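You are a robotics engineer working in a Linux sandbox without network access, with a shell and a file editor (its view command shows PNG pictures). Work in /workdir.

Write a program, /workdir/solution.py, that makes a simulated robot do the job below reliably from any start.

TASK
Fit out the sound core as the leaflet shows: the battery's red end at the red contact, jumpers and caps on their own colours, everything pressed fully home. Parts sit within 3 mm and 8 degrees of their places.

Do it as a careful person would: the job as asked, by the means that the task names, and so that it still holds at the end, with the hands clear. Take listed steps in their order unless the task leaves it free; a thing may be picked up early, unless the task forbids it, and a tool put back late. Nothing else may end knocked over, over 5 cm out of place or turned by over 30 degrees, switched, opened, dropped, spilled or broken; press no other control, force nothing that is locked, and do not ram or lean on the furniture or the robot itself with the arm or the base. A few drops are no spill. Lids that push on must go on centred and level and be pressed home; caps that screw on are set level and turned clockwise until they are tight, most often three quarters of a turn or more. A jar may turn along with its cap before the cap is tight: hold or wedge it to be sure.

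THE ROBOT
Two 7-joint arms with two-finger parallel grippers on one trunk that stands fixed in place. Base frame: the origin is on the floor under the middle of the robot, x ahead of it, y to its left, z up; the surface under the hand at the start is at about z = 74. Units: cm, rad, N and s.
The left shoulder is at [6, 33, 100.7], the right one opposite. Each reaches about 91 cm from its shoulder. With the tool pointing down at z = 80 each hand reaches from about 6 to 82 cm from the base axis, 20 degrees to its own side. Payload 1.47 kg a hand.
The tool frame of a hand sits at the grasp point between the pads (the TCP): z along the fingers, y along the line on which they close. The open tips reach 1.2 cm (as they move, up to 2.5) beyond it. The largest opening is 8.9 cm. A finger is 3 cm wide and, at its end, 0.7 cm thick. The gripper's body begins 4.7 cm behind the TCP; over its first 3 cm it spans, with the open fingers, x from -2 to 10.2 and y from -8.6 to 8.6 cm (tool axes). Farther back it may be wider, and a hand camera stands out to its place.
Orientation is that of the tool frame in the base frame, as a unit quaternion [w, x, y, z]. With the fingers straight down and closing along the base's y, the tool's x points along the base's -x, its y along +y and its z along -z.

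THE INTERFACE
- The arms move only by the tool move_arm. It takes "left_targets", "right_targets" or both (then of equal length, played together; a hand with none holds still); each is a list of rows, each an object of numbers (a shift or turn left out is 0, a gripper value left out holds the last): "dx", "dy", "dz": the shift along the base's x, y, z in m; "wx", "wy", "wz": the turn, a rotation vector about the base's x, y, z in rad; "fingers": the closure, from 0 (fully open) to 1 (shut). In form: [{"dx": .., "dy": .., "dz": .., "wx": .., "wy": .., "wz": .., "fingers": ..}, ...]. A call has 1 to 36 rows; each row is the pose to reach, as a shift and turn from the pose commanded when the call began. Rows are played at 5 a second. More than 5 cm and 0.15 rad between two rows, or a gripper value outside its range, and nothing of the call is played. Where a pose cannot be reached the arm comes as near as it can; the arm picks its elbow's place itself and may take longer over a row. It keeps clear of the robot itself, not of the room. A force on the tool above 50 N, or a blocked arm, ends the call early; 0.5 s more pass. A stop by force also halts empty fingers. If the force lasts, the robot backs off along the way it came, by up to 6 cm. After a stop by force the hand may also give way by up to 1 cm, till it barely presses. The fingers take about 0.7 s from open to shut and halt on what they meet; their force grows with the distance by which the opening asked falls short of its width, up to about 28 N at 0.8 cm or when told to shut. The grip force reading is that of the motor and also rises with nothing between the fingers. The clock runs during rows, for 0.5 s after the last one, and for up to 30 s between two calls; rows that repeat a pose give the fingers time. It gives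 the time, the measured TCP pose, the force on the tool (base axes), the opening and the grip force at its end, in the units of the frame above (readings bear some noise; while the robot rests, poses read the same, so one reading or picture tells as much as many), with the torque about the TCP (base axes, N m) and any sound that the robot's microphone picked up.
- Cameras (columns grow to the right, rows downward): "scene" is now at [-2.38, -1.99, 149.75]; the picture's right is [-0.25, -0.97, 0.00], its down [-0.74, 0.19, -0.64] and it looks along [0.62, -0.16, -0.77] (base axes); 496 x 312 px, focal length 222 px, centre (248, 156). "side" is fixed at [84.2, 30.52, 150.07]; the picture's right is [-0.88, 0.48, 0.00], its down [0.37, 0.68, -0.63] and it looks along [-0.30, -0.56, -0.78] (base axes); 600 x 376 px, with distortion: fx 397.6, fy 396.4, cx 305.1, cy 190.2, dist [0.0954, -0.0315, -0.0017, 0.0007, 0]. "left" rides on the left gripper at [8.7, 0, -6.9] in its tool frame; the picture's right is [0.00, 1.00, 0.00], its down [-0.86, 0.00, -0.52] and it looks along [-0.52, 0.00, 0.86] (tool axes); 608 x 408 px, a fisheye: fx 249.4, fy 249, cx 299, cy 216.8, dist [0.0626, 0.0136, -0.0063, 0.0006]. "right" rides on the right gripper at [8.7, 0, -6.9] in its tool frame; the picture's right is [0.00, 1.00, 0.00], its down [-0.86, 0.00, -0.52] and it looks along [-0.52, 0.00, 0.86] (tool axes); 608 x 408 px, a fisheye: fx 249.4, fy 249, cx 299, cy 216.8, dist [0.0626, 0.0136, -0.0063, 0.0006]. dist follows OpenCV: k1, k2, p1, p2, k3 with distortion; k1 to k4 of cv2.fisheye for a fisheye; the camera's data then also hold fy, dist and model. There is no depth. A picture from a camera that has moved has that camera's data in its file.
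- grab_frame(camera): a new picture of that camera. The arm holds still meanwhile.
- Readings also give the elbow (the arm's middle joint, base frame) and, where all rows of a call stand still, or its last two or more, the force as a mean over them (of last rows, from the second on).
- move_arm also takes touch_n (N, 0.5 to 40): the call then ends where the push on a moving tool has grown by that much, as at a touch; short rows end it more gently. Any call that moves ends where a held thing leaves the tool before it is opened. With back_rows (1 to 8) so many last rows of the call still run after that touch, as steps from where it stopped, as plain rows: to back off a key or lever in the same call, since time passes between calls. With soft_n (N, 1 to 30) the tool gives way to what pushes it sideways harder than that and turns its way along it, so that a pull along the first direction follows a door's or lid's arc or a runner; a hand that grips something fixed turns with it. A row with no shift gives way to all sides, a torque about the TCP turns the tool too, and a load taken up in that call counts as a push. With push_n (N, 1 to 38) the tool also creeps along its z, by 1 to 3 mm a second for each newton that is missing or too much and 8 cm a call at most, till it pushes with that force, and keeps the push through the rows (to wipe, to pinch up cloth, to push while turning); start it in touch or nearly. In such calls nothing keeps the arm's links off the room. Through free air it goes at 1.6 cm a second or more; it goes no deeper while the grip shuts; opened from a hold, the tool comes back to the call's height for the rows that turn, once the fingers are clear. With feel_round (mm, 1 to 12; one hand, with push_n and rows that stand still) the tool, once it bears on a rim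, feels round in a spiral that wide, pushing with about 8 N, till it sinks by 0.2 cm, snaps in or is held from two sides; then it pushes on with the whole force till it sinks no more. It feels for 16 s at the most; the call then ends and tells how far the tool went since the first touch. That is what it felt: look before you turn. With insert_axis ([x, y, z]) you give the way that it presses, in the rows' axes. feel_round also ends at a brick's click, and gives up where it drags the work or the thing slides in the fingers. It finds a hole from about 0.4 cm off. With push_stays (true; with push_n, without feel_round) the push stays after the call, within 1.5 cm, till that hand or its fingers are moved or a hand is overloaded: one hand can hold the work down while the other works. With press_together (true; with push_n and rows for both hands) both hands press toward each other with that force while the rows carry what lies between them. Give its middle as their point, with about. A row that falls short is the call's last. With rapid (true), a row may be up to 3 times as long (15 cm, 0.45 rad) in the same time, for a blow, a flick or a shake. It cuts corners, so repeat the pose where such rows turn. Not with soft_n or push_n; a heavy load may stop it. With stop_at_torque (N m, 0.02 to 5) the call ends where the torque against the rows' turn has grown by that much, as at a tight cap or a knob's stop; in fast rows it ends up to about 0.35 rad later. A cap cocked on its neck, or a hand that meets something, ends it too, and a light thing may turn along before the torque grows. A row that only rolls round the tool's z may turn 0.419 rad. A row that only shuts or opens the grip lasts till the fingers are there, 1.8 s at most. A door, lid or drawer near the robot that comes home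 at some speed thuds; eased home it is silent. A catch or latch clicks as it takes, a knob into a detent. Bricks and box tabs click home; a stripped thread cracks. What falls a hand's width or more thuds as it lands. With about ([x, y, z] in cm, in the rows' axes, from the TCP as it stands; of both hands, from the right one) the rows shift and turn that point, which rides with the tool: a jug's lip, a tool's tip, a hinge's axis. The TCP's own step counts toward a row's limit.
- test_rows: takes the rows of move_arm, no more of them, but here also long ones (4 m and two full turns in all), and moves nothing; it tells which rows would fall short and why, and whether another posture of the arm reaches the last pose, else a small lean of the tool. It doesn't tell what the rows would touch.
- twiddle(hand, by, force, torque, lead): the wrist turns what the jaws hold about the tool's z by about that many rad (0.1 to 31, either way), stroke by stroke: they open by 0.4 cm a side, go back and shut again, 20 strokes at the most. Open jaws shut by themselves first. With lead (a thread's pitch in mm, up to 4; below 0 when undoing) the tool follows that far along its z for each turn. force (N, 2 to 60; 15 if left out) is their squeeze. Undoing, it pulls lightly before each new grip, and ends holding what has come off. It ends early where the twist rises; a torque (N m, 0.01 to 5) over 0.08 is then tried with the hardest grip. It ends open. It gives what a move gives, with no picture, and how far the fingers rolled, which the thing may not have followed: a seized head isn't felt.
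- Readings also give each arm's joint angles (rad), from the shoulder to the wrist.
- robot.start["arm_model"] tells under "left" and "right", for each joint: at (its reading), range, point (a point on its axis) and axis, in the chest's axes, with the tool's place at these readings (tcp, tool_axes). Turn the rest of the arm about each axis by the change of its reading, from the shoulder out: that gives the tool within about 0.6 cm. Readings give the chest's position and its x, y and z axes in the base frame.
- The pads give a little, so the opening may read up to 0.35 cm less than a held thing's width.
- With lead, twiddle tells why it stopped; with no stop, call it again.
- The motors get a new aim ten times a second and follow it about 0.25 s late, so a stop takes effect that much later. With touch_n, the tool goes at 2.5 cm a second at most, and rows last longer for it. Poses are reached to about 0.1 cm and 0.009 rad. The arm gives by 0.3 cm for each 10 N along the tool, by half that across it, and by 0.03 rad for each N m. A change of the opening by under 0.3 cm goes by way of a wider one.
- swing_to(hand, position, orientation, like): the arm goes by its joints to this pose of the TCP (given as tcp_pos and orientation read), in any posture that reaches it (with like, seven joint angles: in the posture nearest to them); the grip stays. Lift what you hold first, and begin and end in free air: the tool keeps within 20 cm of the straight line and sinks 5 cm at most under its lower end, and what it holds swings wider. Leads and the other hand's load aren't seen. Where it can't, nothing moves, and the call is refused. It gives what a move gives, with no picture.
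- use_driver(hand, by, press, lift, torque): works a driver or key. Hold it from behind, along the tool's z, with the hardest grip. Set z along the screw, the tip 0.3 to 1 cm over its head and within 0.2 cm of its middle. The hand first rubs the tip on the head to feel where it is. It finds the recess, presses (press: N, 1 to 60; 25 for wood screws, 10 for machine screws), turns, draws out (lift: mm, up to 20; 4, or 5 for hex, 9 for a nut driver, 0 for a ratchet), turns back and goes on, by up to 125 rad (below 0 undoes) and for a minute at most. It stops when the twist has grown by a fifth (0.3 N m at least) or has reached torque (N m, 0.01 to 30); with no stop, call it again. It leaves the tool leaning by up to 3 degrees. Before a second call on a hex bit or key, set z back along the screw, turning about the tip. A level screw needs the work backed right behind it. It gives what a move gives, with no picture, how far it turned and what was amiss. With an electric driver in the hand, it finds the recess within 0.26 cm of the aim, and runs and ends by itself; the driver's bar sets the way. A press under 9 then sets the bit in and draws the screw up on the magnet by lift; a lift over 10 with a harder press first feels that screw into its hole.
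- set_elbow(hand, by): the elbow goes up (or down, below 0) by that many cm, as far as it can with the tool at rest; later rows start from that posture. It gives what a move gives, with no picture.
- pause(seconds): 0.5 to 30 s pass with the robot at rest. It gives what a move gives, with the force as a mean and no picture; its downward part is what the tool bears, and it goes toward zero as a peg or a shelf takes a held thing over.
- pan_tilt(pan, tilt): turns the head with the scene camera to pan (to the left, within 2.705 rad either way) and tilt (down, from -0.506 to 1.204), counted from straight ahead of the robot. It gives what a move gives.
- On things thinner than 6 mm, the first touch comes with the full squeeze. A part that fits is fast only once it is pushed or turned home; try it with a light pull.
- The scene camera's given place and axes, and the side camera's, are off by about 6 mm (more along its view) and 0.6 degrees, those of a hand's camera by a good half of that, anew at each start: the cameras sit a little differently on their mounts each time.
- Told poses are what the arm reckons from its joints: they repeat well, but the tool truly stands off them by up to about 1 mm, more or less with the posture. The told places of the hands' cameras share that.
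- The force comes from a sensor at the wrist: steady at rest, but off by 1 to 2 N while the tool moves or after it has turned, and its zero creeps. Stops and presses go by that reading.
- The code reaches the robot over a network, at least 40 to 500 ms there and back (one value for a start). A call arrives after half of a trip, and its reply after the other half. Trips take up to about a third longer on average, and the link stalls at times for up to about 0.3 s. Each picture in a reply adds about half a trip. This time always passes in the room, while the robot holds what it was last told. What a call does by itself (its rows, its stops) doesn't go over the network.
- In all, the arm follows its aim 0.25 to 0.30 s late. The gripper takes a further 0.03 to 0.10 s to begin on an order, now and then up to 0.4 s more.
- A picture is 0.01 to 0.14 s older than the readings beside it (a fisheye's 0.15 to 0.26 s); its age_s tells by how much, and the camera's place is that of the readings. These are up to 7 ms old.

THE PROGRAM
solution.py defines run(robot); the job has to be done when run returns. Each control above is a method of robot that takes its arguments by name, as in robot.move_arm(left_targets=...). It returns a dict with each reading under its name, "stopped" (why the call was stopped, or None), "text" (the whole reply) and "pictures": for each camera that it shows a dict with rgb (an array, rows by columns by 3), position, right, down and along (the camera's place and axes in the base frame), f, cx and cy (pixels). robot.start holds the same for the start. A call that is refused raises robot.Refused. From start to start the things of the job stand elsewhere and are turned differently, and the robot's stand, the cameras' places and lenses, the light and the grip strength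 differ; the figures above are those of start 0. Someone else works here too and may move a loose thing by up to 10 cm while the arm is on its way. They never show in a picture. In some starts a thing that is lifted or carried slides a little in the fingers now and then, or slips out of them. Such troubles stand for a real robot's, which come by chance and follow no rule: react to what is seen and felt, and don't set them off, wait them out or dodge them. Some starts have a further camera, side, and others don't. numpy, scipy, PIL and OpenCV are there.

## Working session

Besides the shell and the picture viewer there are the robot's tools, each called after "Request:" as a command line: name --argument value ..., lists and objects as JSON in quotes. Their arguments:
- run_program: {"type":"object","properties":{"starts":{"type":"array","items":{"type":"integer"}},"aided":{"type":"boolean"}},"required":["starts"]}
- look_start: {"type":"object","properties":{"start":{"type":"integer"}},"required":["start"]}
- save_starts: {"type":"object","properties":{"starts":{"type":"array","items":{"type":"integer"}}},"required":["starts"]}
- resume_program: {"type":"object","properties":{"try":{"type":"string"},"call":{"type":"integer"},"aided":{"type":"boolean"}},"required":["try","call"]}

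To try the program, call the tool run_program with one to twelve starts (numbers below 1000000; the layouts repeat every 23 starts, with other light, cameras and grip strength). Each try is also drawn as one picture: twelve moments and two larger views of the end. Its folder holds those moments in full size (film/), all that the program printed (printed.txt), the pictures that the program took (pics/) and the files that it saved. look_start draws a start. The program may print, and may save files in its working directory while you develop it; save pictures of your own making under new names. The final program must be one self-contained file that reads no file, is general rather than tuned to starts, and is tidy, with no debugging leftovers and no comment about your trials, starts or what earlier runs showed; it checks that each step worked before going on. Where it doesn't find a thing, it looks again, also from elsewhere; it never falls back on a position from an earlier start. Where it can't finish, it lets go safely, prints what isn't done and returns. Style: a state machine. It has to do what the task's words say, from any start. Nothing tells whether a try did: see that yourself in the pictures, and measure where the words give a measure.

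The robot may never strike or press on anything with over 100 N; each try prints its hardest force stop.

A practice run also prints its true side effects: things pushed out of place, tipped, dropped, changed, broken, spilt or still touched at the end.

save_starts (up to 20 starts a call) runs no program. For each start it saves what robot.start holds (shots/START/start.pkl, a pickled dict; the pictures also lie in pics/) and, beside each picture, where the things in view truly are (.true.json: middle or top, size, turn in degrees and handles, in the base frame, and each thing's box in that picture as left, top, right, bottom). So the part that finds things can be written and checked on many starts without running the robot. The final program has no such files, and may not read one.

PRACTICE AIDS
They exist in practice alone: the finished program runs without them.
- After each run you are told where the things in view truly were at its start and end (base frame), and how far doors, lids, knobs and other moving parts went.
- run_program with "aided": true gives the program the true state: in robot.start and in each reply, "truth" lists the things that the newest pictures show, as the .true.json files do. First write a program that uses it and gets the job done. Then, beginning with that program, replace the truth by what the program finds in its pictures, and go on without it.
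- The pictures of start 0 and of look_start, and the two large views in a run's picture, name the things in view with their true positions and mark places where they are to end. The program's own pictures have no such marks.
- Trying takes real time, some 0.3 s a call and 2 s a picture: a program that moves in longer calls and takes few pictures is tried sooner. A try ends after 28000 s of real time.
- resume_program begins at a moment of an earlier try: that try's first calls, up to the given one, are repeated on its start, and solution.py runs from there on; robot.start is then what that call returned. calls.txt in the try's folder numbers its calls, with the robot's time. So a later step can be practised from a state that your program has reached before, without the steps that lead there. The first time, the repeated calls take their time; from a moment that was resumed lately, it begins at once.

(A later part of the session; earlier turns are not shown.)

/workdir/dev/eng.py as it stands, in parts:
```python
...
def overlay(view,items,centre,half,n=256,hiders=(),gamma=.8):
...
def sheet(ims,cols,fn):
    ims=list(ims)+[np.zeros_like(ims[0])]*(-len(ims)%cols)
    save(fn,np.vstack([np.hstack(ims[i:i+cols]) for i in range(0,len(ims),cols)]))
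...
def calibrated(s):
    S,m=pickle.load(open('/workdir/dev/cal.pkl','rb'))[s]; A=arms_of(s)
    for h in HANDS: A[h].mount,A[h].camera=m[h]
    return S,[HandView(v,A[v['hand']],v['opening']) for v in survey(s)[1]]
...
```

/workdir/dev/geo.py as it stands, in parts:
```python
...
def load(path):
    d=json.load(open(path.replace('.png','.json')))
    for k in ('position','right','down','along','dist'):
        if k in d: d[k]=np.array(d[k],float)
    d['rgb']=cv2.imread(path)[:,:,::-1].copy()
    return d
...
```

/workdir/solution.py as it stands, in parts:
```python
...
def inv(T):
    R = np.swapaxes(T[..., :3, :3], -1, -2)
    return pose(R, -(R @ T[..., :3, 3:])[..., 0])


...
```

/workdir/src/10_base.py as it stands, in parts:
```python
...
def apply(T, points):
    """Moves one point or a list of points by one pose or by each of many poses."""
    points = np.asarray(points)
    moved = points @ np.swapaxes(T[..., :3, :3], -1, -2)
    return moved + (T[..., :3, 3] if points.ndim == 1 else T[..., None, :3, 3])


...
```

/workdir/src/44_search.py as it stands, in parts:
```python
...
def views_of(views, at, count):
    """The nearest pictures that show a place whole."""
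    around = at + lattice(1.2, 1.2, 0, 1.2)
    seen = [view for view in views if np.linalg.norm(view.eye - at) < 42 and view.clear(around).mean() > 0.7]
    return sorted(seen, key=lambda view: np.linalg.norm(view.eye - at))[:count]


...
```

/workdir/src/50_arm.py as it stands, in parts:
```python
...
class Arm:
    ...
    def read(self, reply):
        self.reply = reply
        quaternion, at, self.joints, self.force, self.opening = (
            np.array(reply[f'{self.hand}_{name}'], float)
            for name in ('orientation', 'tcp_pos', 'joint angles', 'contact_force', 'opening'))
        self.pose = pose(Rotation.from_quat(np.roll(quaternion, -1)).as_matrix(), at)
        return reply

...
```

```bash
cd /workdir && cat src/60_plan.py src/65_steps.py dev/eng.py dev/p1.py dev/s1.py dev/survey_run.py
```

```text
# ---------------------------------------------------------------- room for the hand

PLAY = 0.6  # how much wider than a part the fingers open


def skin_of(step, x, y, z):
    """Points over the surface of a box, given by its range along each axis."""
    ticks = [np.linspace(low, high, int(np.ceil((high - low) / step)) + 1) for low, high in (x, y, z)]
    points = np.array(list(itertools.product(*ticks)))
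    return points[((points == points.min(0)) | (points == points.max(0))).any(1)]


@functools.lru_cache
def hand_points(width):
    """Points close together over the fingers, as they close on that width, and far apart over the rest of the hand."""
    inner, outer, tip = width / 2, (width + PLAY) / 2, tip_height(width)
    finger = np.r_[skin_of(0.3, (-1.5, 1.5), (inner, outer + 0.8), (tip - 3.8, tip)),
                   skin_of(0.3, (-0.8, 0.8), (outer + 1.35, outer + 1.35), (tip - 3.8, tip - 1))]
    finger = finger[(finger[:, 1] > outer + 0.7) | (np.abs(finger[:, 0]) > 1.4) | (finger[:, 2] > tip - 0.1)]
    elbows = 6.3 + 0.3 * width
    boxes = (((-1.2, 1.2), (-outer - 3.5, outer + 3.5), (-4, -2)), ((-1.2, 1.2), (-elbows, elbows), (-8, -4)),
             ((-3.8, 3.8), (-5.4, 5.4), (-17, -4.5)), ((4, 11.2), (-1.8, 1.8), (-10, -5.9)), ((-6, -4), (-4, 4), (-12, -7.6)),
             ((-6.5, 6.5), (-6.5, 6.5), (-30, -17)))
    return np.r_[finger, finger * [1, -1, 1]], np.concatenate([skin_of(1.8, *sides) for sides in boxes])


class Relief:
    """The height of everything on and round the table, with each thing widened a little, more and much."""
    CELL, LOW = 0.1, np.array([-66, -40])

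    def __init__(self, spine, things):
        self.spine = spine
        x, y = np.meshgrid(np.arange(self.LOW[0], 66, self.CELL), np.arange(self.LOW[1], 46, self.CELL), indexing='ij', sparse=True)
        heights = np.where((np.abs(x) < BOARD[0]) & (np.abs(y) < BOARD[1]), 0, -BOARD[2]).astype(np.float32)
        heights += (np.abs(x) < LEAFLET[0] + 1) * np.clip((y - LEAFLET[1] + 0.3) / LEAN, 0, 29)
        heights[(np.abs(x) > WALLS[0]) | (y > WALLS[1])] = 60
        for shape, T in things:
            points = apply(inv(spine) @ T, shape.cloud)
            np.maximum.at(heights.ravel(), self.cells(points, heights), points[:, 2])
        self.maps = [cv2.dilate(heights, cv2.getStructuringElement(cv2.MORPH_ELLIPSE, (size, size))) for size in (3, 7)]
        self.maps.append(cv2.dilate(heights, np.ones((23, 23))))

    def cells(self, points, heights):
        i, j = (np.clip((points[..., k] - self.LOW[k]) / self.CELL, 0, heights.shape[k] - 1).astype(np.int32) for k in (0, 1))
        return i * heights.shape[1] + j

    def clearance(self, tools, points, widened):
        """For each tool pose, how far the least clear of the points stays above what lies under it."""
        points = apply((inv(self.spine) @ tools).astype(np.float32), points.astype(np.float32))
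        return (points[..., 2] - self.maps[widened].take(self.cells(points, self.maps[0]))).min(-1, initial=np.inf)

    def crowding(self, tools, width):
        """A cost for tool poses that differ only in place: it grows as the hand nears things, and is endless at a touch."""
        fingers, body = hand_points(width)
        first = apply(inv(self.spine) @ tools[0], body)
        body = body[first[:, 2] < self.maps[2].take(self.cells(first, self.maps[0])) + 9]
        fingers = fingers[apply(tools[0], fingers)[:, 2] + (tools[:, 2, 3].min() - tools[0, 2, 3]) < self.spine[2, 3] + 4.8]
        tight, roomy, wide = (self.clearance(tools, *case) for case in ((fingers, 0), (fingers, 1), (body, 2)))
        cost = 4 * np.maximum(0.35 - tight, 0) + 1.2 * (roomy < 0.1) + np.maximum(1.2 - wide, 0)
        return np.where((tight > 0.13) & (wide > 0.4), cost, np.inf)

    def free_spot(self, near):
        """A level place as near as can be to that point, well away from everything else."""
        coarse = self.maps[2][::5, ::5]
        uneven = cv2.morphologyEx(coarse, cv2.MORPH_GRADIENT, np.ones((3, 3))) + np.maximum(coarse, 0) > 0.01
        room = cv2.distanceTransform(np.uint8(~uneven), cv2.DIST_L2, 3) * 5 * self.CELL
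        spots = apply(self.spine, np.dstack([np.moveaxis(np.indices(coarse.shape), 0, -1) * 5 * self.CELL + self.LOW, coarse]))
        cost = np.linalg.norm(spots[..., :2] - near, axis=-1) + 5 * np.maximum(4 - room, 0) + 99 * ~in_work_area(self.spine, spots, 6)
        return spots[np.unravel_index(cost.argmin(), cost.shape)]


# ---------------------------------------------------------------- grips

class Grips:
    """The ways to hold one kind of part: tool poses in the part's frame, by direction and by offset, with their costs."""

    def __init__(self, kind):
        shape, poses, costs, self.widths = kind.shape, [], [], []
        points = np.r_[shape.edge, shape.skin]
        offsets = np.array(list(itertools.product(np.arange(-1.6, 1.7, 0.4), [0], np.arange(-1.4, 2, 0.15))))
        for closer in [Y] if kind.round else [Y, X]:
            width = round(np.ptp(shape.corners @ closer), 2)
            face = points[points @ closer > width / 2 - 0.03]
            face = face - np.outer(face @ closer, closer)
            edgy = kind.name == 'crystal' and closer is Y
            for side, angle in itertools.product([1] if len(kind.turns) > 1 and kind.name != 'battery' else [1, -1], range(0, 360, 15)):
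                z = turn(closer, angle)[:3, :3] @ -Z
                R = np.array([np.cross(side * closer, z), side * closer, z]).T
                centre = (face.min(0) + face.max(0)) / 2
                local = (face - centre) @ R - offsets[:, None]
                inside = np.minimum(1.42 - np.abs(local[..., 0]), -local[..., 2] - 0.05)
                bite, share = inside.max(1), (inside > 0.1) / np.maximum((inside > 0.1).sum(1, keepdims=True), 1)
                held = share @ face
                breadth = np.sqrt(np.maximum(share @ (face ** 2).sum(1) - (held ** 2).sum(1), 0))
                cost = 0.8 / np.clip(bite, 0.1, 1.2) + 0.4 / (breadth + 0.1) + 0.6 * np.linalg.norm(held[:, :2], axis=1)
                costs.append(np.where(bite > 0.33, cost + 0.1 * np.abs(offsets[:, 0]) + edgy, np.inf))
                poses.append(pose(R, centre + (offsets - tip_height(width) * Z) @ R.T))
                self.widths.append(width)
        self.kind, self.poses, self.costs = kind, np.array(poses), np.array(costs)

    def options(self, T, relief, arms, strictness):
        """For a part at that pose: the cost of each grip for each arm, and the tool pose that goes with it."""
        parts = self.kind.rolled_level(T) @ self.kind.turns
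        costs = np.full((len(arms),) + self.costs.shape, np.inf)
        turns = np.zeros(costs.shape, int)
        middles = parts[:, None] @ self.poses[np.arange(len(self.poses)), self.costs.argmin(1)]
        upright = (middles[..., 2, 2] < -0.38) & (np.abs(middles[..., 2, 1]) < (0.1 if self.kind.round else 0.7))
        index = np.argwhere(upright & (middles[..., 2, 0] > -0.7))
        if len(index):
            middles = middles[tuple(index.T)]
            effort = np.array([arm.effort(middles) for arm in arms])
            effort += strictness * ((np.arccos(-middles[:, 2, 2].clip(-1, 1)) / 0.52) ** 2 + np.maximum(-middles[:, 2, 0], 0))
            for (j, a), extra in zip(index, effort.T):
                usable = np.flatnonzero(np.isfinite(self.costs[a]))
                if np.isfinite(extra).any():
                    cost = extra[:, None] + relief.crowding(parts[j] @ self.poses[a, usable], self.widths[a])
                    turns[:, a, usable] = np.where(cost < costs[:, a, usable], j, turns[:, a, usable])
                    costs[:, a, usable] = np.minimum(cost, costs[:, a, usable])
        return costs, lambda arm, a, b: parts[turns[arm, a, b]] @ self.poses[a, b]


grips_of = functools.lru_cache(Grips)
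Move = collections.namedtuple('Move', 'arm width take put seats')
REGRIP = 5.  # the cost of setting a part down and taking it anew


def plan_move(kind, T, seat, relief, arms, spots):
    """The next move on the cheapest way from that pose to the seat, or with no seat to a free spot; None if there is none."""
    grips = grips_of(kind)
    take, taken = grips.options(T, relief, arms, 0.5)
    take = take + grips.costs
    if not np.isfinite(take).any():
        return None
    ends = [grips.options(seat, relief, arms, 3.)] if seat is not None else []
    onward = [0.] * len(ends)
    if not ends or (take + ends[0][0]).min() > take.min() + 2 * REGRIP:
        rests = kind.distinct(kind.rests[np.isfinite([kind.unsteadiness(rest) for rest in kind.rests])], 25, kind.turns)
        stages = np.concatenate([kind.laid(rests, spot, spot[2]) for spot in spots])
        between = [grips.options(stage, relief, arms, 0.5) for stage in stages]
        wobble = np.array([REGRIP + kind.unsteadiness(stage) for stage in stages])
        values = wobble if seat is None else np.full(len(stages), np.inf)
        for _ in range(3 * len(ends)):
            ahead = functools.reduce(np.minimum, (costs + value for (costs, _), value in zip(between, values)), ends[0][0])
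            values = wobble + [(costs + grips.costs + ahead).min() for costs, _ in between]
        ends, onward = ends + between, onward + list(values)
    totals = [(take + costs).min() + value for (costs, _), value in zip(ends, onward)]
    best = int(np.argmin(totals))
    if np.isfinite(totals[best]):
        choice = np.unravel_index((take + ends[best][0]).argmin(), take.shape)
        return Move(arms[choice[0]], grips.widths[choice[1]], taken(*choice), ends[best][1](*choice), seat is not None and best == 0)


# ---------------------------------------------------------------- the job

# The leaflet's steps: the part, its place along the spine, its height over the spine's floor, and how deep it goes in.
STEPS = (('speaker', -13.77, 0, 0.9), ('battery', -9.18, 0, 1.7), ('clip', -11.08, 0, 1.4), ('clip', -7.28, 0, 1.4),
         ('sound card', -2.59, 0, 0.5), ('switch block', 4.6, 0, 0.6), ('red jumper', -3.99, 1.25, 0.6),
         ('white jumper', -1.19, 1.25, 0.6), ('cutoff pin', 1.21, 0.27, 0.9), ('orange cap', 3.5, 1.55, 0.77),
         ('blue cap', 5.7, 1.55, 0.77), ('crystal', 8.6, 0, 0.7), ('light module', 11.9, 0, 0.9), ('lens', 14.14, 0, 0.9),
         ('cage', 8.6, 0, 0.7))
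import sys,glob,json,pickle,time,os
sys.path.insert(0,'/workdir/dev')
import geo
from geo import save
for f in sorted(glob.glob('/workdir/src/*.py')): exec(compile(open(f).read(),f,'exec'))
np.set_printoptions(precision=3,suppress=True,linewidth=170)
def truth(s):
    seen={}
    for f in sorted(glob.glob(f'/workdir/shots/{s}/pics/*.true.json')):
        for t in json.load(open(f))['things']: seen[(t['name'],tuple(t['centre']))]=t
    return list(seen.values())
def overlay(view,items,centre,half,n=256,hiders=(),gamma=.8):
    c=view.project(np.asarray(centre,float)); k=half*249/np.linalg.norm(centre-view.eye); s=n/(2*k)
    A=np.array([[s,0,n/2-s*c[0]],[0,s,n/2-s*c[1]]])
    im=cv2.warpAffine(view.rgb,A,(n,n),flags=cv2.INTER_CUBIC); im=(255*(np.clip(im,0,255)/255)**gamma).astype(np.uint8)
    for shape,T in items:
        e=Edges(view,shape,T,2,hiders); a=e.agreement()
        for p,g in zip(e.pixels@A[:,:2].T+A[:,2],a):
            cv2.circle(im,(int(p[0]*16),int(p[1]*16)),10,(0,255,0) if g>.4 else (255,0,255),-1,cv2.LINE_AA,4)
    return im
def sheet(ims,cols,fn):
    ims=list(ims)+[np.zeros_like(ims[0])]*(-len(ims)%cols)
    save(fn,np.vstack([np.hstack(ims[i:i+cols]) for i in range(0,len(ims),cols)]))
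def survey(s):
    d=sorted(glob.glob(f'/workdir/runs/008_start{s}/views.pkl')+glob.glob(f'/workdir/runs/01[01]_start{s}/views.pkl'))[-1]
    return pickle.load(open(d,'rb'))
SURVEYED=[0,1,2,3,4,5,6,8,9,11,13,14,16,19]
def full(view,items,scale=1.25,own=False):
    im=cv2.resize(view.rgb,None,fx=scale,fy=scale,interpolation=cv2.INTER_CUBIC).clip(0,255).astype(np.uint8)
    for shape,T in items:
        e=Edges(view,shape,T,2,own=own); a=e.agreement()
        for p,g in zip((e.pixels+.5)*scale-.5,a): cv2.circle(im,(int(p[0]*16),int(p[1]*16)),9,(0,255,0) if g>.4 else (255,0,255),-1,cv2.LINE_AA,4)
    return im
from types import SimpleNamespace as NS
CAMERA = shift(8.7, 0, -6.87) @ turn(Y, -31.1) @ turn(Z, 90)
def arms_of(s): return {h:Arm(NS(start=geo.start(s)),h) for h in HANDS}
def calibrated(s):
    S,m=pickle.load(open('/workdir/dev/cal.pkl','rb'))[s]; A=arms_of(s)
    for h in HANDS: A[h].mount,A[h].camera=m[h]
    return S,[HandView(v,A[v['hand']],v['opening']) for v in survey(s)[1]]
NAMES={'lens block':'lens','copper light module':'light module','purple crystal':'crystal','crystal cage':'cage','green battery':'battery','battery clip':'clip','orange button cap':'orange cap','blue button cap':'blue cap'}
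def things(s): return [dict(t,kind=NAMES.get(t['name'],t['name'])) for t in truth(s) if NAMES.get(t['name'],t['name']) in KINDS]
from eng import *
boot=pickle.load(open('boot.pkl','rb')); cal=pickle.load(open('cal.pkl','rb'))
def desc(T): return f"{np.degrees(np.arcsin(T[2,0])):.0f}/{np.degrees(np.arcsin(T[2,1])):.0f}y{np.degrees(np.arctan2(T[1,0],T[0,0])):.0f}"
for s in eval(sys.argv[1]):
    S=cal[s][0]; arms=list(arms_of(s).values()); parts=[[t['kind'],T] for t,T,a,i in boot[s]]; done=[]; t0=time.time(); line=[]
    for n,x,z,deep in STEPS:
        k=KINDS[n]; p=[p for p in parts if p[0]==n][0]; parts=[q for q in parts if q is not p]; seat=S@shift(x,0,FLOOR+z)
        R=Relief(S,[(SPINE,S),(FITTINGS,S)]+done+[(KINDS[m].shape,T) for m,T in parts]); T=p[1]; out=n[:7]+':'
        for it in range(4):
            m=plan_move(k,T,seat,R,arms,[R.free_spot([48,0])])
            if m is None: out+='NONE'; break
            T=m.put@inv(m.take)@T
            tip=apply(inv(S)@m.put,[0,0,tip_height(m.width)])
            out+=f"{m.arm.hand[0]} w{m.width} {desc(m.take)}>{desc(m.put)} "+(f"x{tip[0]-x:.1f} z{tip[2]:.2f}" if m.seats else '| ')
            if m.seats: break
        if len(sys.argv)>2 or '|' in out or 'NONE' in out: line.append(out)
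        done.append((k.shape,seat))
    print(s,f'{time.time()-t0:.0f}s',*line,sep='\n   ',flush=True)
from eng import *
boot=pickle.load(open('boot.pkl','rb'))
passes=[['battery','sound card','switch block','light module','cage','lens','crystal','clip','clip'],['speaker','red jumper','orange cap','blue cap'],['white jumper','cutoff pin']]
def err(k,T,G):
    return np.linalg.norm(apply(T,k.shape.middle)-apply(G,k.shape.middle)),angle_between(k.nearest(T,G),T)
ims=[]
for s in eval(sys.argv[1]):
    S,V=calibrated(s); known=[(SPINE,S),(FITTINGS,S)]; t0=time.time(); line=[]; th=0
    far=V[:6]+V[10:16]
    for names in passes:
        t=time.time(); H=hints(far,S,known,{KINDS[n] for n in names}); th+=time.time()-t
        for n in names:
            k=KINDS[n]; res=[]
            for j,at in enumerate(H[k]):
                if any(np.linalg.norm((apply(T,sh.middle)-at)[:2])<1.2 for sh,T in known[2:]): continue
                vs=views_of(V,at,4)
                if not vs: continue
                q,T=Search(k,at,.7+.25*k.shape.radius,vs,S,known).lying(); res.append((q,j,T))
                if q>.47: break
            if not res: line.append(f'{n}:NONE'); continue
            q,j,T=max(res,key=lambda r:r[0]); known+=[(k.shape,T)]*int(q>.3)
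            e=min(err(k,T,G) for t,G,a,i in boot[s] if t['kind']==n)
            if e[0]>.2 or e[1]>8:
                G=min([G for t,G,a,i in boot[s] if t['kind']==n],key=lambda G:err(k,T,G))
                for U in (T,G):
                    c=apply(U,k.shape.middle); vs=views_of(V,c,4); ims+=[overlay(v,[(k.shape,U)],c,k.shape.radius+1.2,200) for v in (vs*4)[:4]]
                print('  ',s,n,'found',apply(inv(S)@T,k.shape.middle),'true',apply(inv(S)@G,k.shape.middle))
            line.append(f"{n[:7]}:{q:.2f}"+(f'#{j}' if j else '')+(f'({max(r[0] for r in res if r[1]!=j):.2f})' if len(res)>1 else '')+(f'!!{e[0]:.2f}/{e[1]:.0f}' if e[0]>.15 or e[1]>5 else ''))
    print(s,' '.join(line),f't={time.time()-t0:.0f} hints {th:.0f}',flush=True)
if ims: sheet(ims,8,f'/workdir/pics/{sys.argv[2]}.png')
import pickle,time
SP={}
def run(robot):
    arms={h:Arm(robot,h) for h in HANDS}
    S,_=find_board([View(robot.start['pictures'][c]) for c in ('scene','left','right')],74)
    log=[]; out=open('log.txt','w')
    park={'left':shift(30,40,102)@DOWN,'right':shift(30,-36,102)@DOWN}
    for h,a in arms.items():
        q,ok=a.inverse(park[h][None]); a.swing(park[h],q[0]); print(h,ok,a.reply['clock'],np.round(a.joints-q[0],2),file=out)
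    def aim(a,eye,target,yaws):
        R=np.array([turn(Z,y)@turn(Y,-t)@DOWN for y in yaws for t in (25,15,5,-5,-15)])
        G=pose(R[:,:3,:3],eye-R[:,:3,:3]@CAMERA[:3,3]); q,ok=a.inverse(G)
        off=np.degrees(np.arccos((G@CAMERA)[:,:3,2]@unit(target-eye)))
        pts=apply(inv(S)@G,np.array([[x,y,z] for x,y,z in ((11.3,2,-6),(11.3,-2,-6),(-6,0,-8),(0,8.7,-5),(0,-8.7,-5),(0,5,1.3),(0,-5,1.3))]))
        ok&=(pts[...,1]-18.2-(pts[...,2]+1.1)*.5).max(1)<-2
        ok&=pts[...,2].min(1)>5
        cost=off+3*np.abs(q-a.joints).max(1)+1e3*~ok
        i=cost.argmin(); return (G[i],q[i]) if ok[i] else None
    def travel(a,G,q):
        t=np.linspace(0,1,12)[1:-1,None]; mid=a.forward(a.joints+t*(q-a.joints))[0]
        mid[:,:3,3]=a.pose[:3,3]+t*(G-a.pose)[:3,3]; mid[:,2,3]=np.maximum(mid[:,2,3],85)
        t0=a.reply['clock']; ok=a.follow([*mid,G]); e=untwist(a.pose@inv(G),G[:3,3])
        print(a.hand,ok,'dt',round(a.reply['clock']-t0,1),'err',e[:3].round(2),np.degrees(e[3:]).round(2),'q7',q[6].round(2),'dq',np.round(a.joints-q,2),file=out)
    for h,sg in (('right',1),('left',-1)):
        a=arms[h]
        st=[((sg*x,y,21),(sg*x,y*.8-1,0),range(-90,91,30),'far') for x,y in ((7,-14),(21,-14),(34,-13),(34,6),(21,7),(7,7))]
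        xc=np.clip((inv(S)@[60,-sg*10,75,1])[0],-8,8)
        for az in (-110,-35,35,110):
            d=turn(Z,az+90)[:3,0]
            st.append((np.array([xc,0,14.5])+d*7,(xc,0,1),[az,az-15,az+15],'near'))
        for eye,target,yaws,kind in st:
            r=aim(a,apply(S,np.array(eye,float)),apply(S,np.array(target,float)),yaws)
            if r is None: print('none',h,eye,file=out); continue
            travel(a,*r); before=a.pose
            P=a.picture(); P.update(hand=h,kind=kind,tool=a.pose,before=before,q=a.joints,opening=float(a.opening)); log.append(P)
        q,ok=a.inverse(park[h][None]); travel(a,park[h],q[0])
    pickle.dump((S,log),open('views.pkl','wb')); out.close(); print(a.reply['clock'])
```

```bash
cd /workdir/dev && export OMP_NUM_THREADS=1 OPENBLAS_NUM_THREADS=1 && (python p1.py "[0,1,3,4,5,6,8]" > o1.txt 2>&1 & python p1.py "[9,11,13,14,16,19]" > o2.txt 2>&1; wait); cat o1.txt o2.txt; python p1.py "[2]" v
```

```text
0
   16s
   clip:r w2.72 0/0y11>-0/0y30 | r w2.72 60/-0y30>-30/0y-90 x1.1 z2.01
1
   23s
   clip:l w0.99 0/-0y53>0/0y-120 | l w0.99 60/0y60>-30/0y-180 x-0.0 z2.67
   red jum:l w1.6 32/0y-9>30/0y-120 | l w1.6 60/-0y60>-30/-0y90 x-0.9 z3.07
3
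   15s
   clip:r w0.99 0/-0y28>-0/-0y30 | r w0.99 60/-0y30>-30/-0y180 x0.0 z2.67
   light m:r w2.39 -30/2y169>60/0y30 | r w2.39 -0/0y30>-0/0y90 x-0.0 z1.84
4
   25s
   sound c:l w4.76 -2/0y-160>-30/0y-90 | r w2.36 0/-0y0>-0/0y90 x-0.0 z1.28
   switch :r w4.0 25/-0y20>60/0y30 | l w2.2 0/-0y-60>0/-0y-90 x0.0 z1.58
   white j:l w1.6 16/2y48>15/0y-150 | r w1.6 60/0y30>-30/-0y-90 x1.1 z2.74
5
   20s
   red jum:l w1.6 -0/1y-90>-0/0y-60 | r w1.6 60/0y-60>-30/0y90 x-0.9 z3.07
6
   15s
   battery:l w1.8 -15/0y-2>-15/0y-150 | r w1.8 30/-0y30>30/-0y-90 x0.8 z1.68
   cage:r w2.8 15/0y-1>15/0y120 | r w2.8 60/-0y-60>-30/-0y-90 x0.2 z2.88
8
   9s
   blue ca:NONE
9
   28s
   sound c:l w4.76 1/-1y-95>0/0y-30 | l w4.76 -30/-0y150>60/0y60 | l w2.36 0/0y-30>0/-0y-90 x-0.0 z1.27
11
   18s
   clip:l w0.99 -30/-0y138>60/0y-30 | r w2.72 -0/0y60>-0/0y90 x0.0 z2.07
   white j:l w1.6 15/-4y-64>15/0y-150 | r w1.6 60/-0y30>-30/-0y-90 x1.1 z2.74
   cage:r w2.8 30/0y-0>30/0y120 | r w2.8 60/-0y-60>-30/-0y-90 x0.2 z2.88
13
   14s
   speaker:r w2.6 -15/-1y-178>-15/0y60 | l w2.6 60/0y60>-30/0y90 x-1.0 z2.06
   light m:r w2.39 -30/2y-19>60/0y30 | r w2.39 -0/0y30>-0/0y90 x0.0 z1.85
14
   31s
   battery:l w1.8 0/-0y-55>0/0y-60 | l w1.8 30/-0y-60>30/0y-90 x0.8 z1.68
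   clip:l w0.99 15/0y36>15/0y-120 | l w0.99 60/0y60>-30/-0y180 x-0.0 z2.47
   sound c:r w4.76 21/1y14>-15/0y120 | r w2.36 -0/0y30>-0/0y90 x0.0 z1.27
   white j:l w1.2 -16/1y-177>-15/-0y-30 | l w1.2 60/-0y-30>-30/-0y180 x-0.0 z2.94
16
   15s
   battery:NONE
   lens:r w2.58 0/1y24>0/0y30 | r w2.58 60/-0y30>-30/0y-90 x0.9 z1.92
   cage:r w2.8 -31/0y-142>60/0y30 | l w2.8 0/0y-42>-0/0y-75 x-0.0 z2.95
19
   17s
   red jum:l w1.2 30/0y-28>30/0y60 | l w1.2 60/0y-120>-30/-0y180 x0.0 z2.74
   cutoff :NONE
   lens:r w1.16 18/1y5>15/0y30 | r w2.58 0/0y120>0/0y-90 x0.8 z1.94
2
   8s
   speaker:l w2.6 0/2y5>0/-0y-90 x-0.8 z1.95
   battery:l w1.8 30/0y82>30/-0y-90 x0.8 z1.68
   clip:r w2.72 -1/-1y49>-0/0y90 x0.0 z2.07
   clip:l w2.72 -1/-1y-12>0/-0y-90 x0.0 z2.07
   sound c:r w2.36 -0/0y3>-0/0y90 x0.0 z1.27
   switch :l w2.2 14/21y-49>30/-0y-90 x-0.9 z2.13
   red jum:l w1.2 1/0y28>0/0y0 x0.0 z2.91
   white j:l w1.6 17/1y4>15/-0y-90 x0.4 z3.17
   cutoff :l w1.4 16/-1y-10>15/-0y-90 x0.8 z2.43
   orange :r w1.5 0/-0y13>-0/0y90 x-0.0 z2.57
   blue ca:r w1.5 0/1y9>-0/0y90 x0.4 z2.57
   crystal:r w1.21 -1/-1y24>-0/0y60 x0.7 z1.85
   light m:r w2.39 -0/1y39>-0/0y90 x-0.0 z1.84
   lens:r w2.58 1/1y82>-0/0y90 x0.8 z1.94
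   cage:r w2.8 0/0y-4>-0/0y75 x0.0 z2.95
```

View /workdir/start0/pics/000_scene.png

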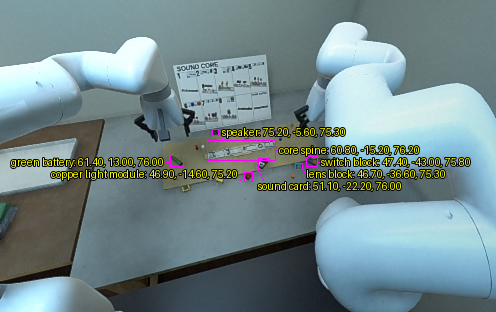

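View /workdir/start0/pics/000_left.png

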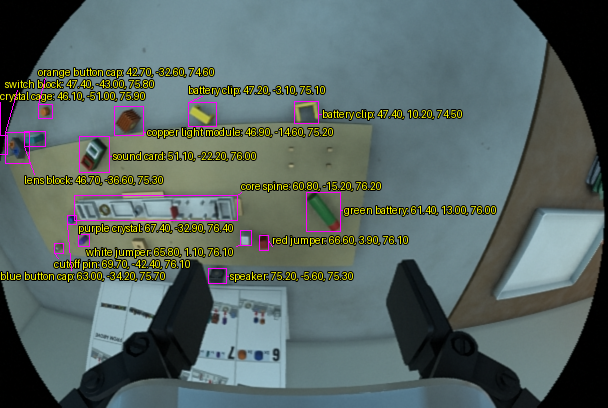

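```bash
cd /workdir && ls pics runs; cat dev/geo.py | head -60; cat runs/010_start19/printed.txt | tail -20
```

```text
pics:
a.png
b.png
c.png
l0.png
l1.png
l2.png
l3.png
l4.png
l5.png
l6.png
s0_left.png
s0_right.png
s0_scene.png
s0_side.png
s1_left.png
s1_right.png
s1_scene.png
s1_side.png
sp0.png
sp1.png
sp2.png
sp3.png
sp4.png

runs:
002_start1
004_start0
005_start0
006_start0
006_start16
006_start19
006_start2
006_start8
006_start9
007_start0
007_start3
008_start0
008_start3
009_start0
010_start1
010_start11
010_start13
010_start14
010_start16
010_start19
010_start2
010_start4
010_start5
010_start6
010_start8
010_start9
import numpy as np, json, cv2, pickle
def load(path):
    d=json.load(open(path.replace('.png','.json')))
    for k in ('position','right','down','along','dist'):
        if k in d: d[k]=np.array(d[k],float)
    d['rgb']=cv2.imread(path)[:,:,::-1].copy()
    return d
def Rc(p): return np.array([p['right'],p['down'],p['along']],float)
def project(p,X):
    X=np.asarray(X,float); c=(X-p['position'])@Rc(p).T
    fx=p['f']; fy=p.get('fy',fx)
    if p.get('model')=='fisheye':
        r=np.hypot(c[...,0],c[...,1]); th=np.arctan2(r,c[...,2]); k=p['dist']; t2=th*th
        td=th*(1+t2*(k[0]+t2*(k[1]+t2*(k[2]+t2*k[3])))); s=td/np.maximum(r,1e-9)
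        return np.stack([p['cx']+fx*s*c[...,0],p['cy']+fy*s*c[...,1]],-1)
    x=c[...,0]/c[...,2]; y=c[...,1]/c[...,2]
    if p.get('model')=='radial':
        k1,k2,p1,p2,k3=p['dist']; r2=x*x+y*y; s=1+r2*(k1+r2*(k2+r2*k3))
        x,y=x*s+2*p1*x*y+p2*(r2+2*x*x), y*s+p1*(r2+2*y*y)+2*p2*x*y
    return np.stack([p['cx']+fx*x,p['cy']+fy*y],-1)
def rays(p,uv):
    uv=np.asarray(uv,float); fx=p['f']; fy=p.get('fy',fx)
    x=(uv[...,0]-p['cx'])/fx; y=(uv[...,1]-p['cy'])/fy
    if p.get('model')=='fisheye':
        td=np.hypot(x,y); th=td.copy(); k=p['dist']
        for _ in range(8):
            t2=th*th
            th=th-(th*(1+t2*(k[0]+t2*(k[1]+t2*(k[2]+t2*k[3]))))-td)/(1+t2*(3*k[0]+t2*(5*k[1]+t2*(7*k[2]+t2*9*k[3]))))
        s=np.sin(th)/np.maximum(td,1e-9); c=np.stack([x*s,y*s,np.cos(th)],-1)
    else:
        if p.get('model')=='radial':
            q=cv2.undistortPoints(np.stack([x,y],-1).reshape(-1,1,2),np.eye(3),np.array(p['dist'])).reshape(uv.shape); x,y=q[...,0],q[...,1]
        c=np.stack([x,y,np.ones_like(x)],-1); c/=np.linalg.norm(c,axis=-1,keepdims=True)
    return c@Rc(p)
def onz(p,uv,z):
    d=rays(p,uv); return p['position']+d*((z-p['position'][2])/d[...,2])[...,None]
def tri(ps,uvs):
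    A=np.zeros((3,3)); b=np.zeros(3)
    for p,uv in zip(ps,uvs):
        d=rays(p,np.array([uv]))[0]; M=np.eye(3)-np.outer(d,d); A+=M; b+=M@p['position']
    return np.linalg.solve(A,b)
def plane_view(p,o,eu,ev,w,h,res):
    u,v=np.meshgrid(np.arange(int(w*res))/res,np.arange(int(h*res))/res)
    X=np.asarray(o,float)+u[...,None]*np.asarray(eu,float)+v[...,None]*np.asarray(ev,float)
    m=project(p,X).astype(np.float32)
    return cv2.remap(p['rgb'],m[...,0],m[...,1],cv2.INTER_CUBIC)
def save(fn,rgb): cv2.imwrite(fn,np.ascontiguousarray(rgb[:,:,::-1]))
def start(s): return pickle.load(open(f'/workdir/shots/{s}/start.pkl','rb'))
def pinhole(p,T,half,n,up=(0,0,1)):
    a=np.asarray(T,float)-p['position']; a/=np.linalg.norm(a)
    r=np.cross(a,up); r/=np.linalg.norm(r); d=np.cross(a,r)
    return plane_view(p,np.asarray(T)-half*(r+d),r,d,2*half,2*half,n/(2*half)+1e-9)
def views(s): return pickle.load(open(f'/workdir/runs/006_start{s}/views.pkl','rb'))
solution.py:552: RuntimeWarning: invalid value encountered in arccos
  off=np.degrees(np.arccos((G@CAMERA)[:,:3,2]@unit(target-eye)))
71.5
```

```bash
cd /workdir/dev && cat > v5.py <<'E'
from eng import *
boot=pickle.load(open('boot.pkl','rb'))
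ims=[]
for s,n in ((8,'blue cap'),(16,'battery'),(19,'cutoff pin')):
    S,V=calibrated(s)
    for t,T,a,i in boot[s]:
        if t['kind']==n:
            k=KINDS[n]; c=apply(T,k.shape.middle); print(s,n,c,apply(inv(S),c),T[:3,:3].round(2).tolist(),t['tilt'] if 'tilt' in t else t)
            vs=views_of(V,c,4); ims+=[overlay(v,[(k.shape,T)],c,6,280) for v in (vs*4)[:4]]
sheet(ims,4,'/workdir/pics/v5.png')
E
python v5.py
```

```text
8 blue cap [ 45.545 -41.997  74.567] [ 26.812 -15.195  -0.525] [[-1.0, -0.0, -0.01], [-0.0, 1.0, 0.0], [0.01, 0.0, -1.0]] 180
16 battery [47.703 18.622 74.973] [-18.831 -13.122  -0.19 ] [[0.0, -1.0, -0.09], [1.0, 0.0, 0.02], [-0.02, -0.09, 1.0]] 0
19 cutoff pin [ 45.742 -12.435  75.077] [ -7.726 -15.022  -0.   ] [[-1.0, 0.02, 0.02], [0.02, 1.0, 0.0], [-0.02, 0.0, -1.0]] 180
```

View /workdir/pics/v5.png

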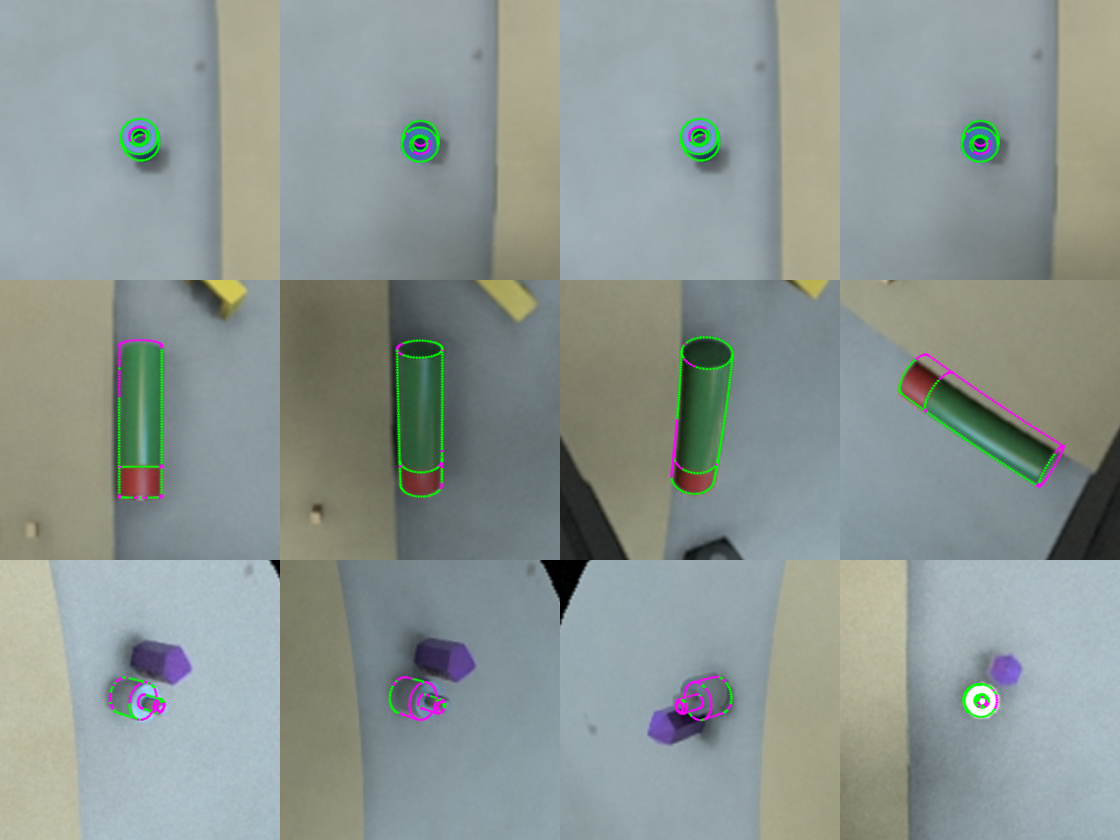

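View /workdir/pics/l0.png

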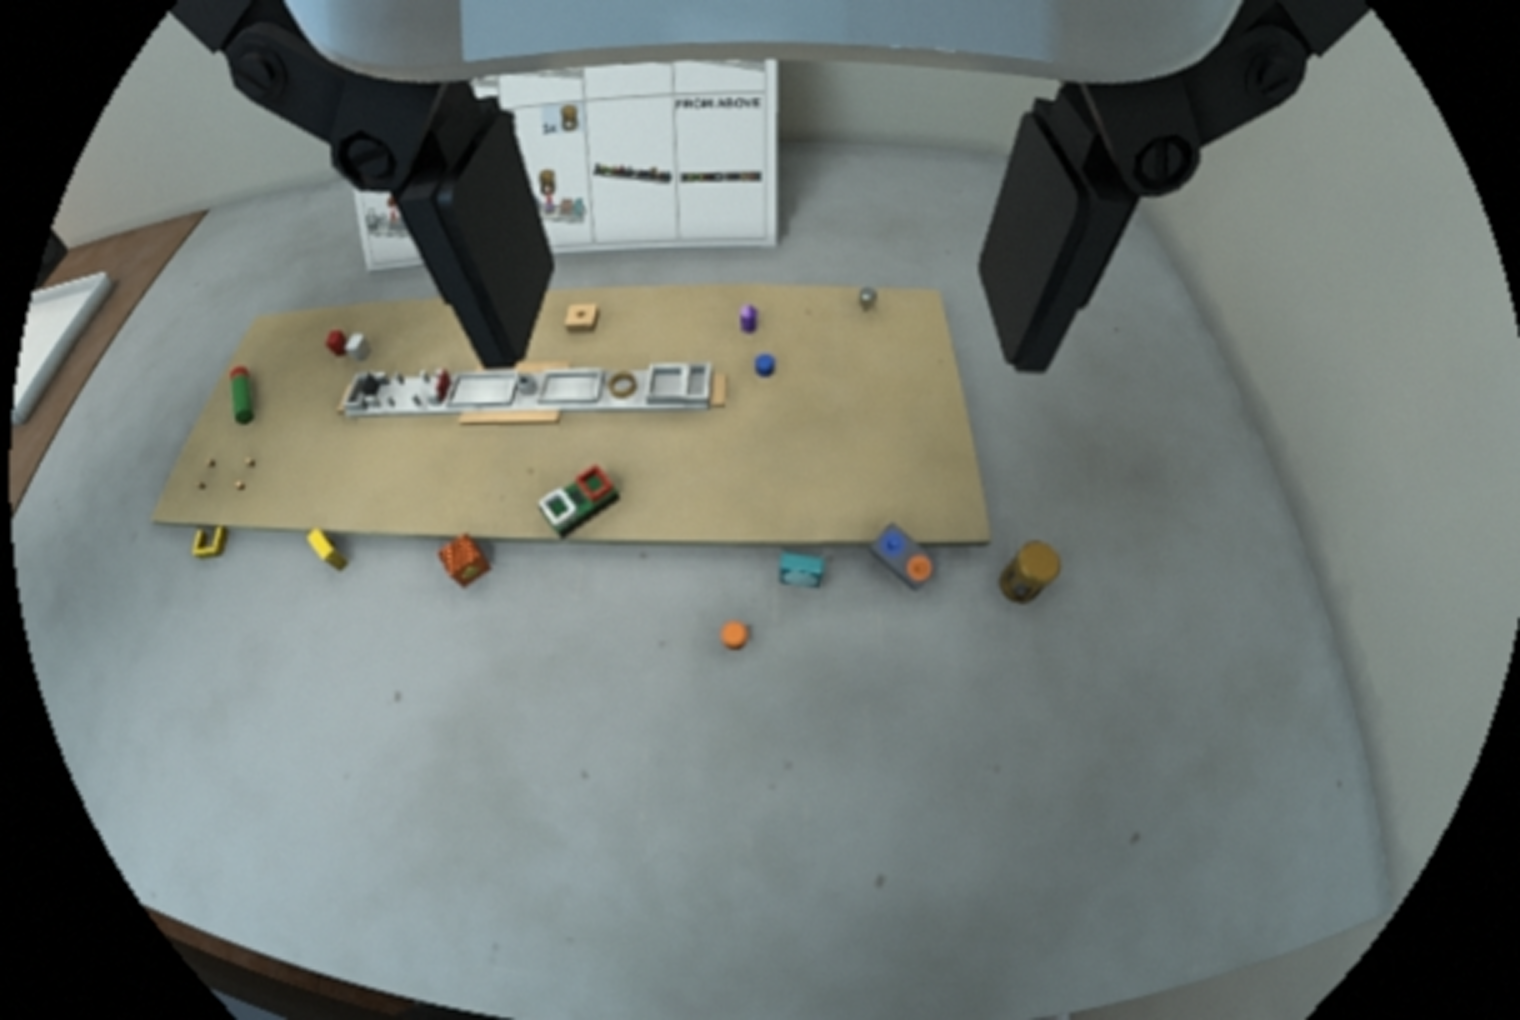

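```bash
cd /workdir && python - <<'E'
import re
p='src/60_plan.py'; s=open(p).read()
s=s.replace("np.arange(-1.6, 1.7, 0.4), [0], np.arange(-1.4, 2, 0.15)","np.arange(-1.6, 1.7, 0.2), [0], np.arange(-1.4, 2, 0.15)")
s=s.replace("for closer in [Y] if kind.round else [Y, X]:","for closer in [Y] if kind.round and kind.axis is Z else [Y, X]:")
s=s.replace("np.where(bite > 0.33,","np.where(bite > 0.26,")
s=s.replace("(tight > 0.13)","(tight > 0.08)")
open(p,'w').write(s)
E
cd dev && export OMP_NUM_THREADS=1 OPENBLAS_NUM_THREADS=1 && (python p1.py "[8,19]" > o1.txt 2>&1 & python p1.py "[16,6]" > o2.txt 2>&1; wait); cat o1.txt o2.txt; cat ../runs/009_start0/calls.txt | head -20
```

```text
8
   22s
   blue ca:NONE
19
   31s
   red jum:l w1.2 30/0y-28>30/0y60 | l w1.2 60/0y-120>-30/-0y180 x0.0 z2.84
   cutoff :NONE
   lens:r w1.16 18/1y5>15/0y30 | r w2.58 -0/0y120>0/0y-90 x0.6 z1.94
16
   66s
   battery:l w6.48 0/1y-0>0/0y-60 | l w1.8 30/-0y30>30/-0y-90 x0.8 z1.68
   lens:r w2.58 0/1y24>0/0y30 | r w2.58 60/-0y30>-30/0y-90 x1.1 z1.82
   cage:r w2.8 -31/0y-142>60/0y30 | l w2.8 0/0y-42>-0/0y-75 x-0.0 z2.95
6
   18s
   cage:r w2.8 15/0y-1>15/0y120 | r w2.8 60/-0y-60>-30/-0y-90 x0.2 z2.88
1 3.5 s swing_to
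2 7.1 s swing_to
3 8.4 s move_arm
4 8.7 s grab_frame
5 9.1 s grab_frame
6 10.7 s pause
7 12.1 s pause
8 13.6 s pause
9 13.8 s grab_frame
10 15.1 s move_arm
11 15.4 s grab_frame
12 16.7 s move_arm
13 17.0 s grab_frame
14 18.3 s move_arm
15 18.5 s grab_frame
16 19.8 s move_arm
17 20.1 s grab_frame
18 21.4 s move_arm
19 21.6 s grab_frame
20 23.0 s move_arm
```

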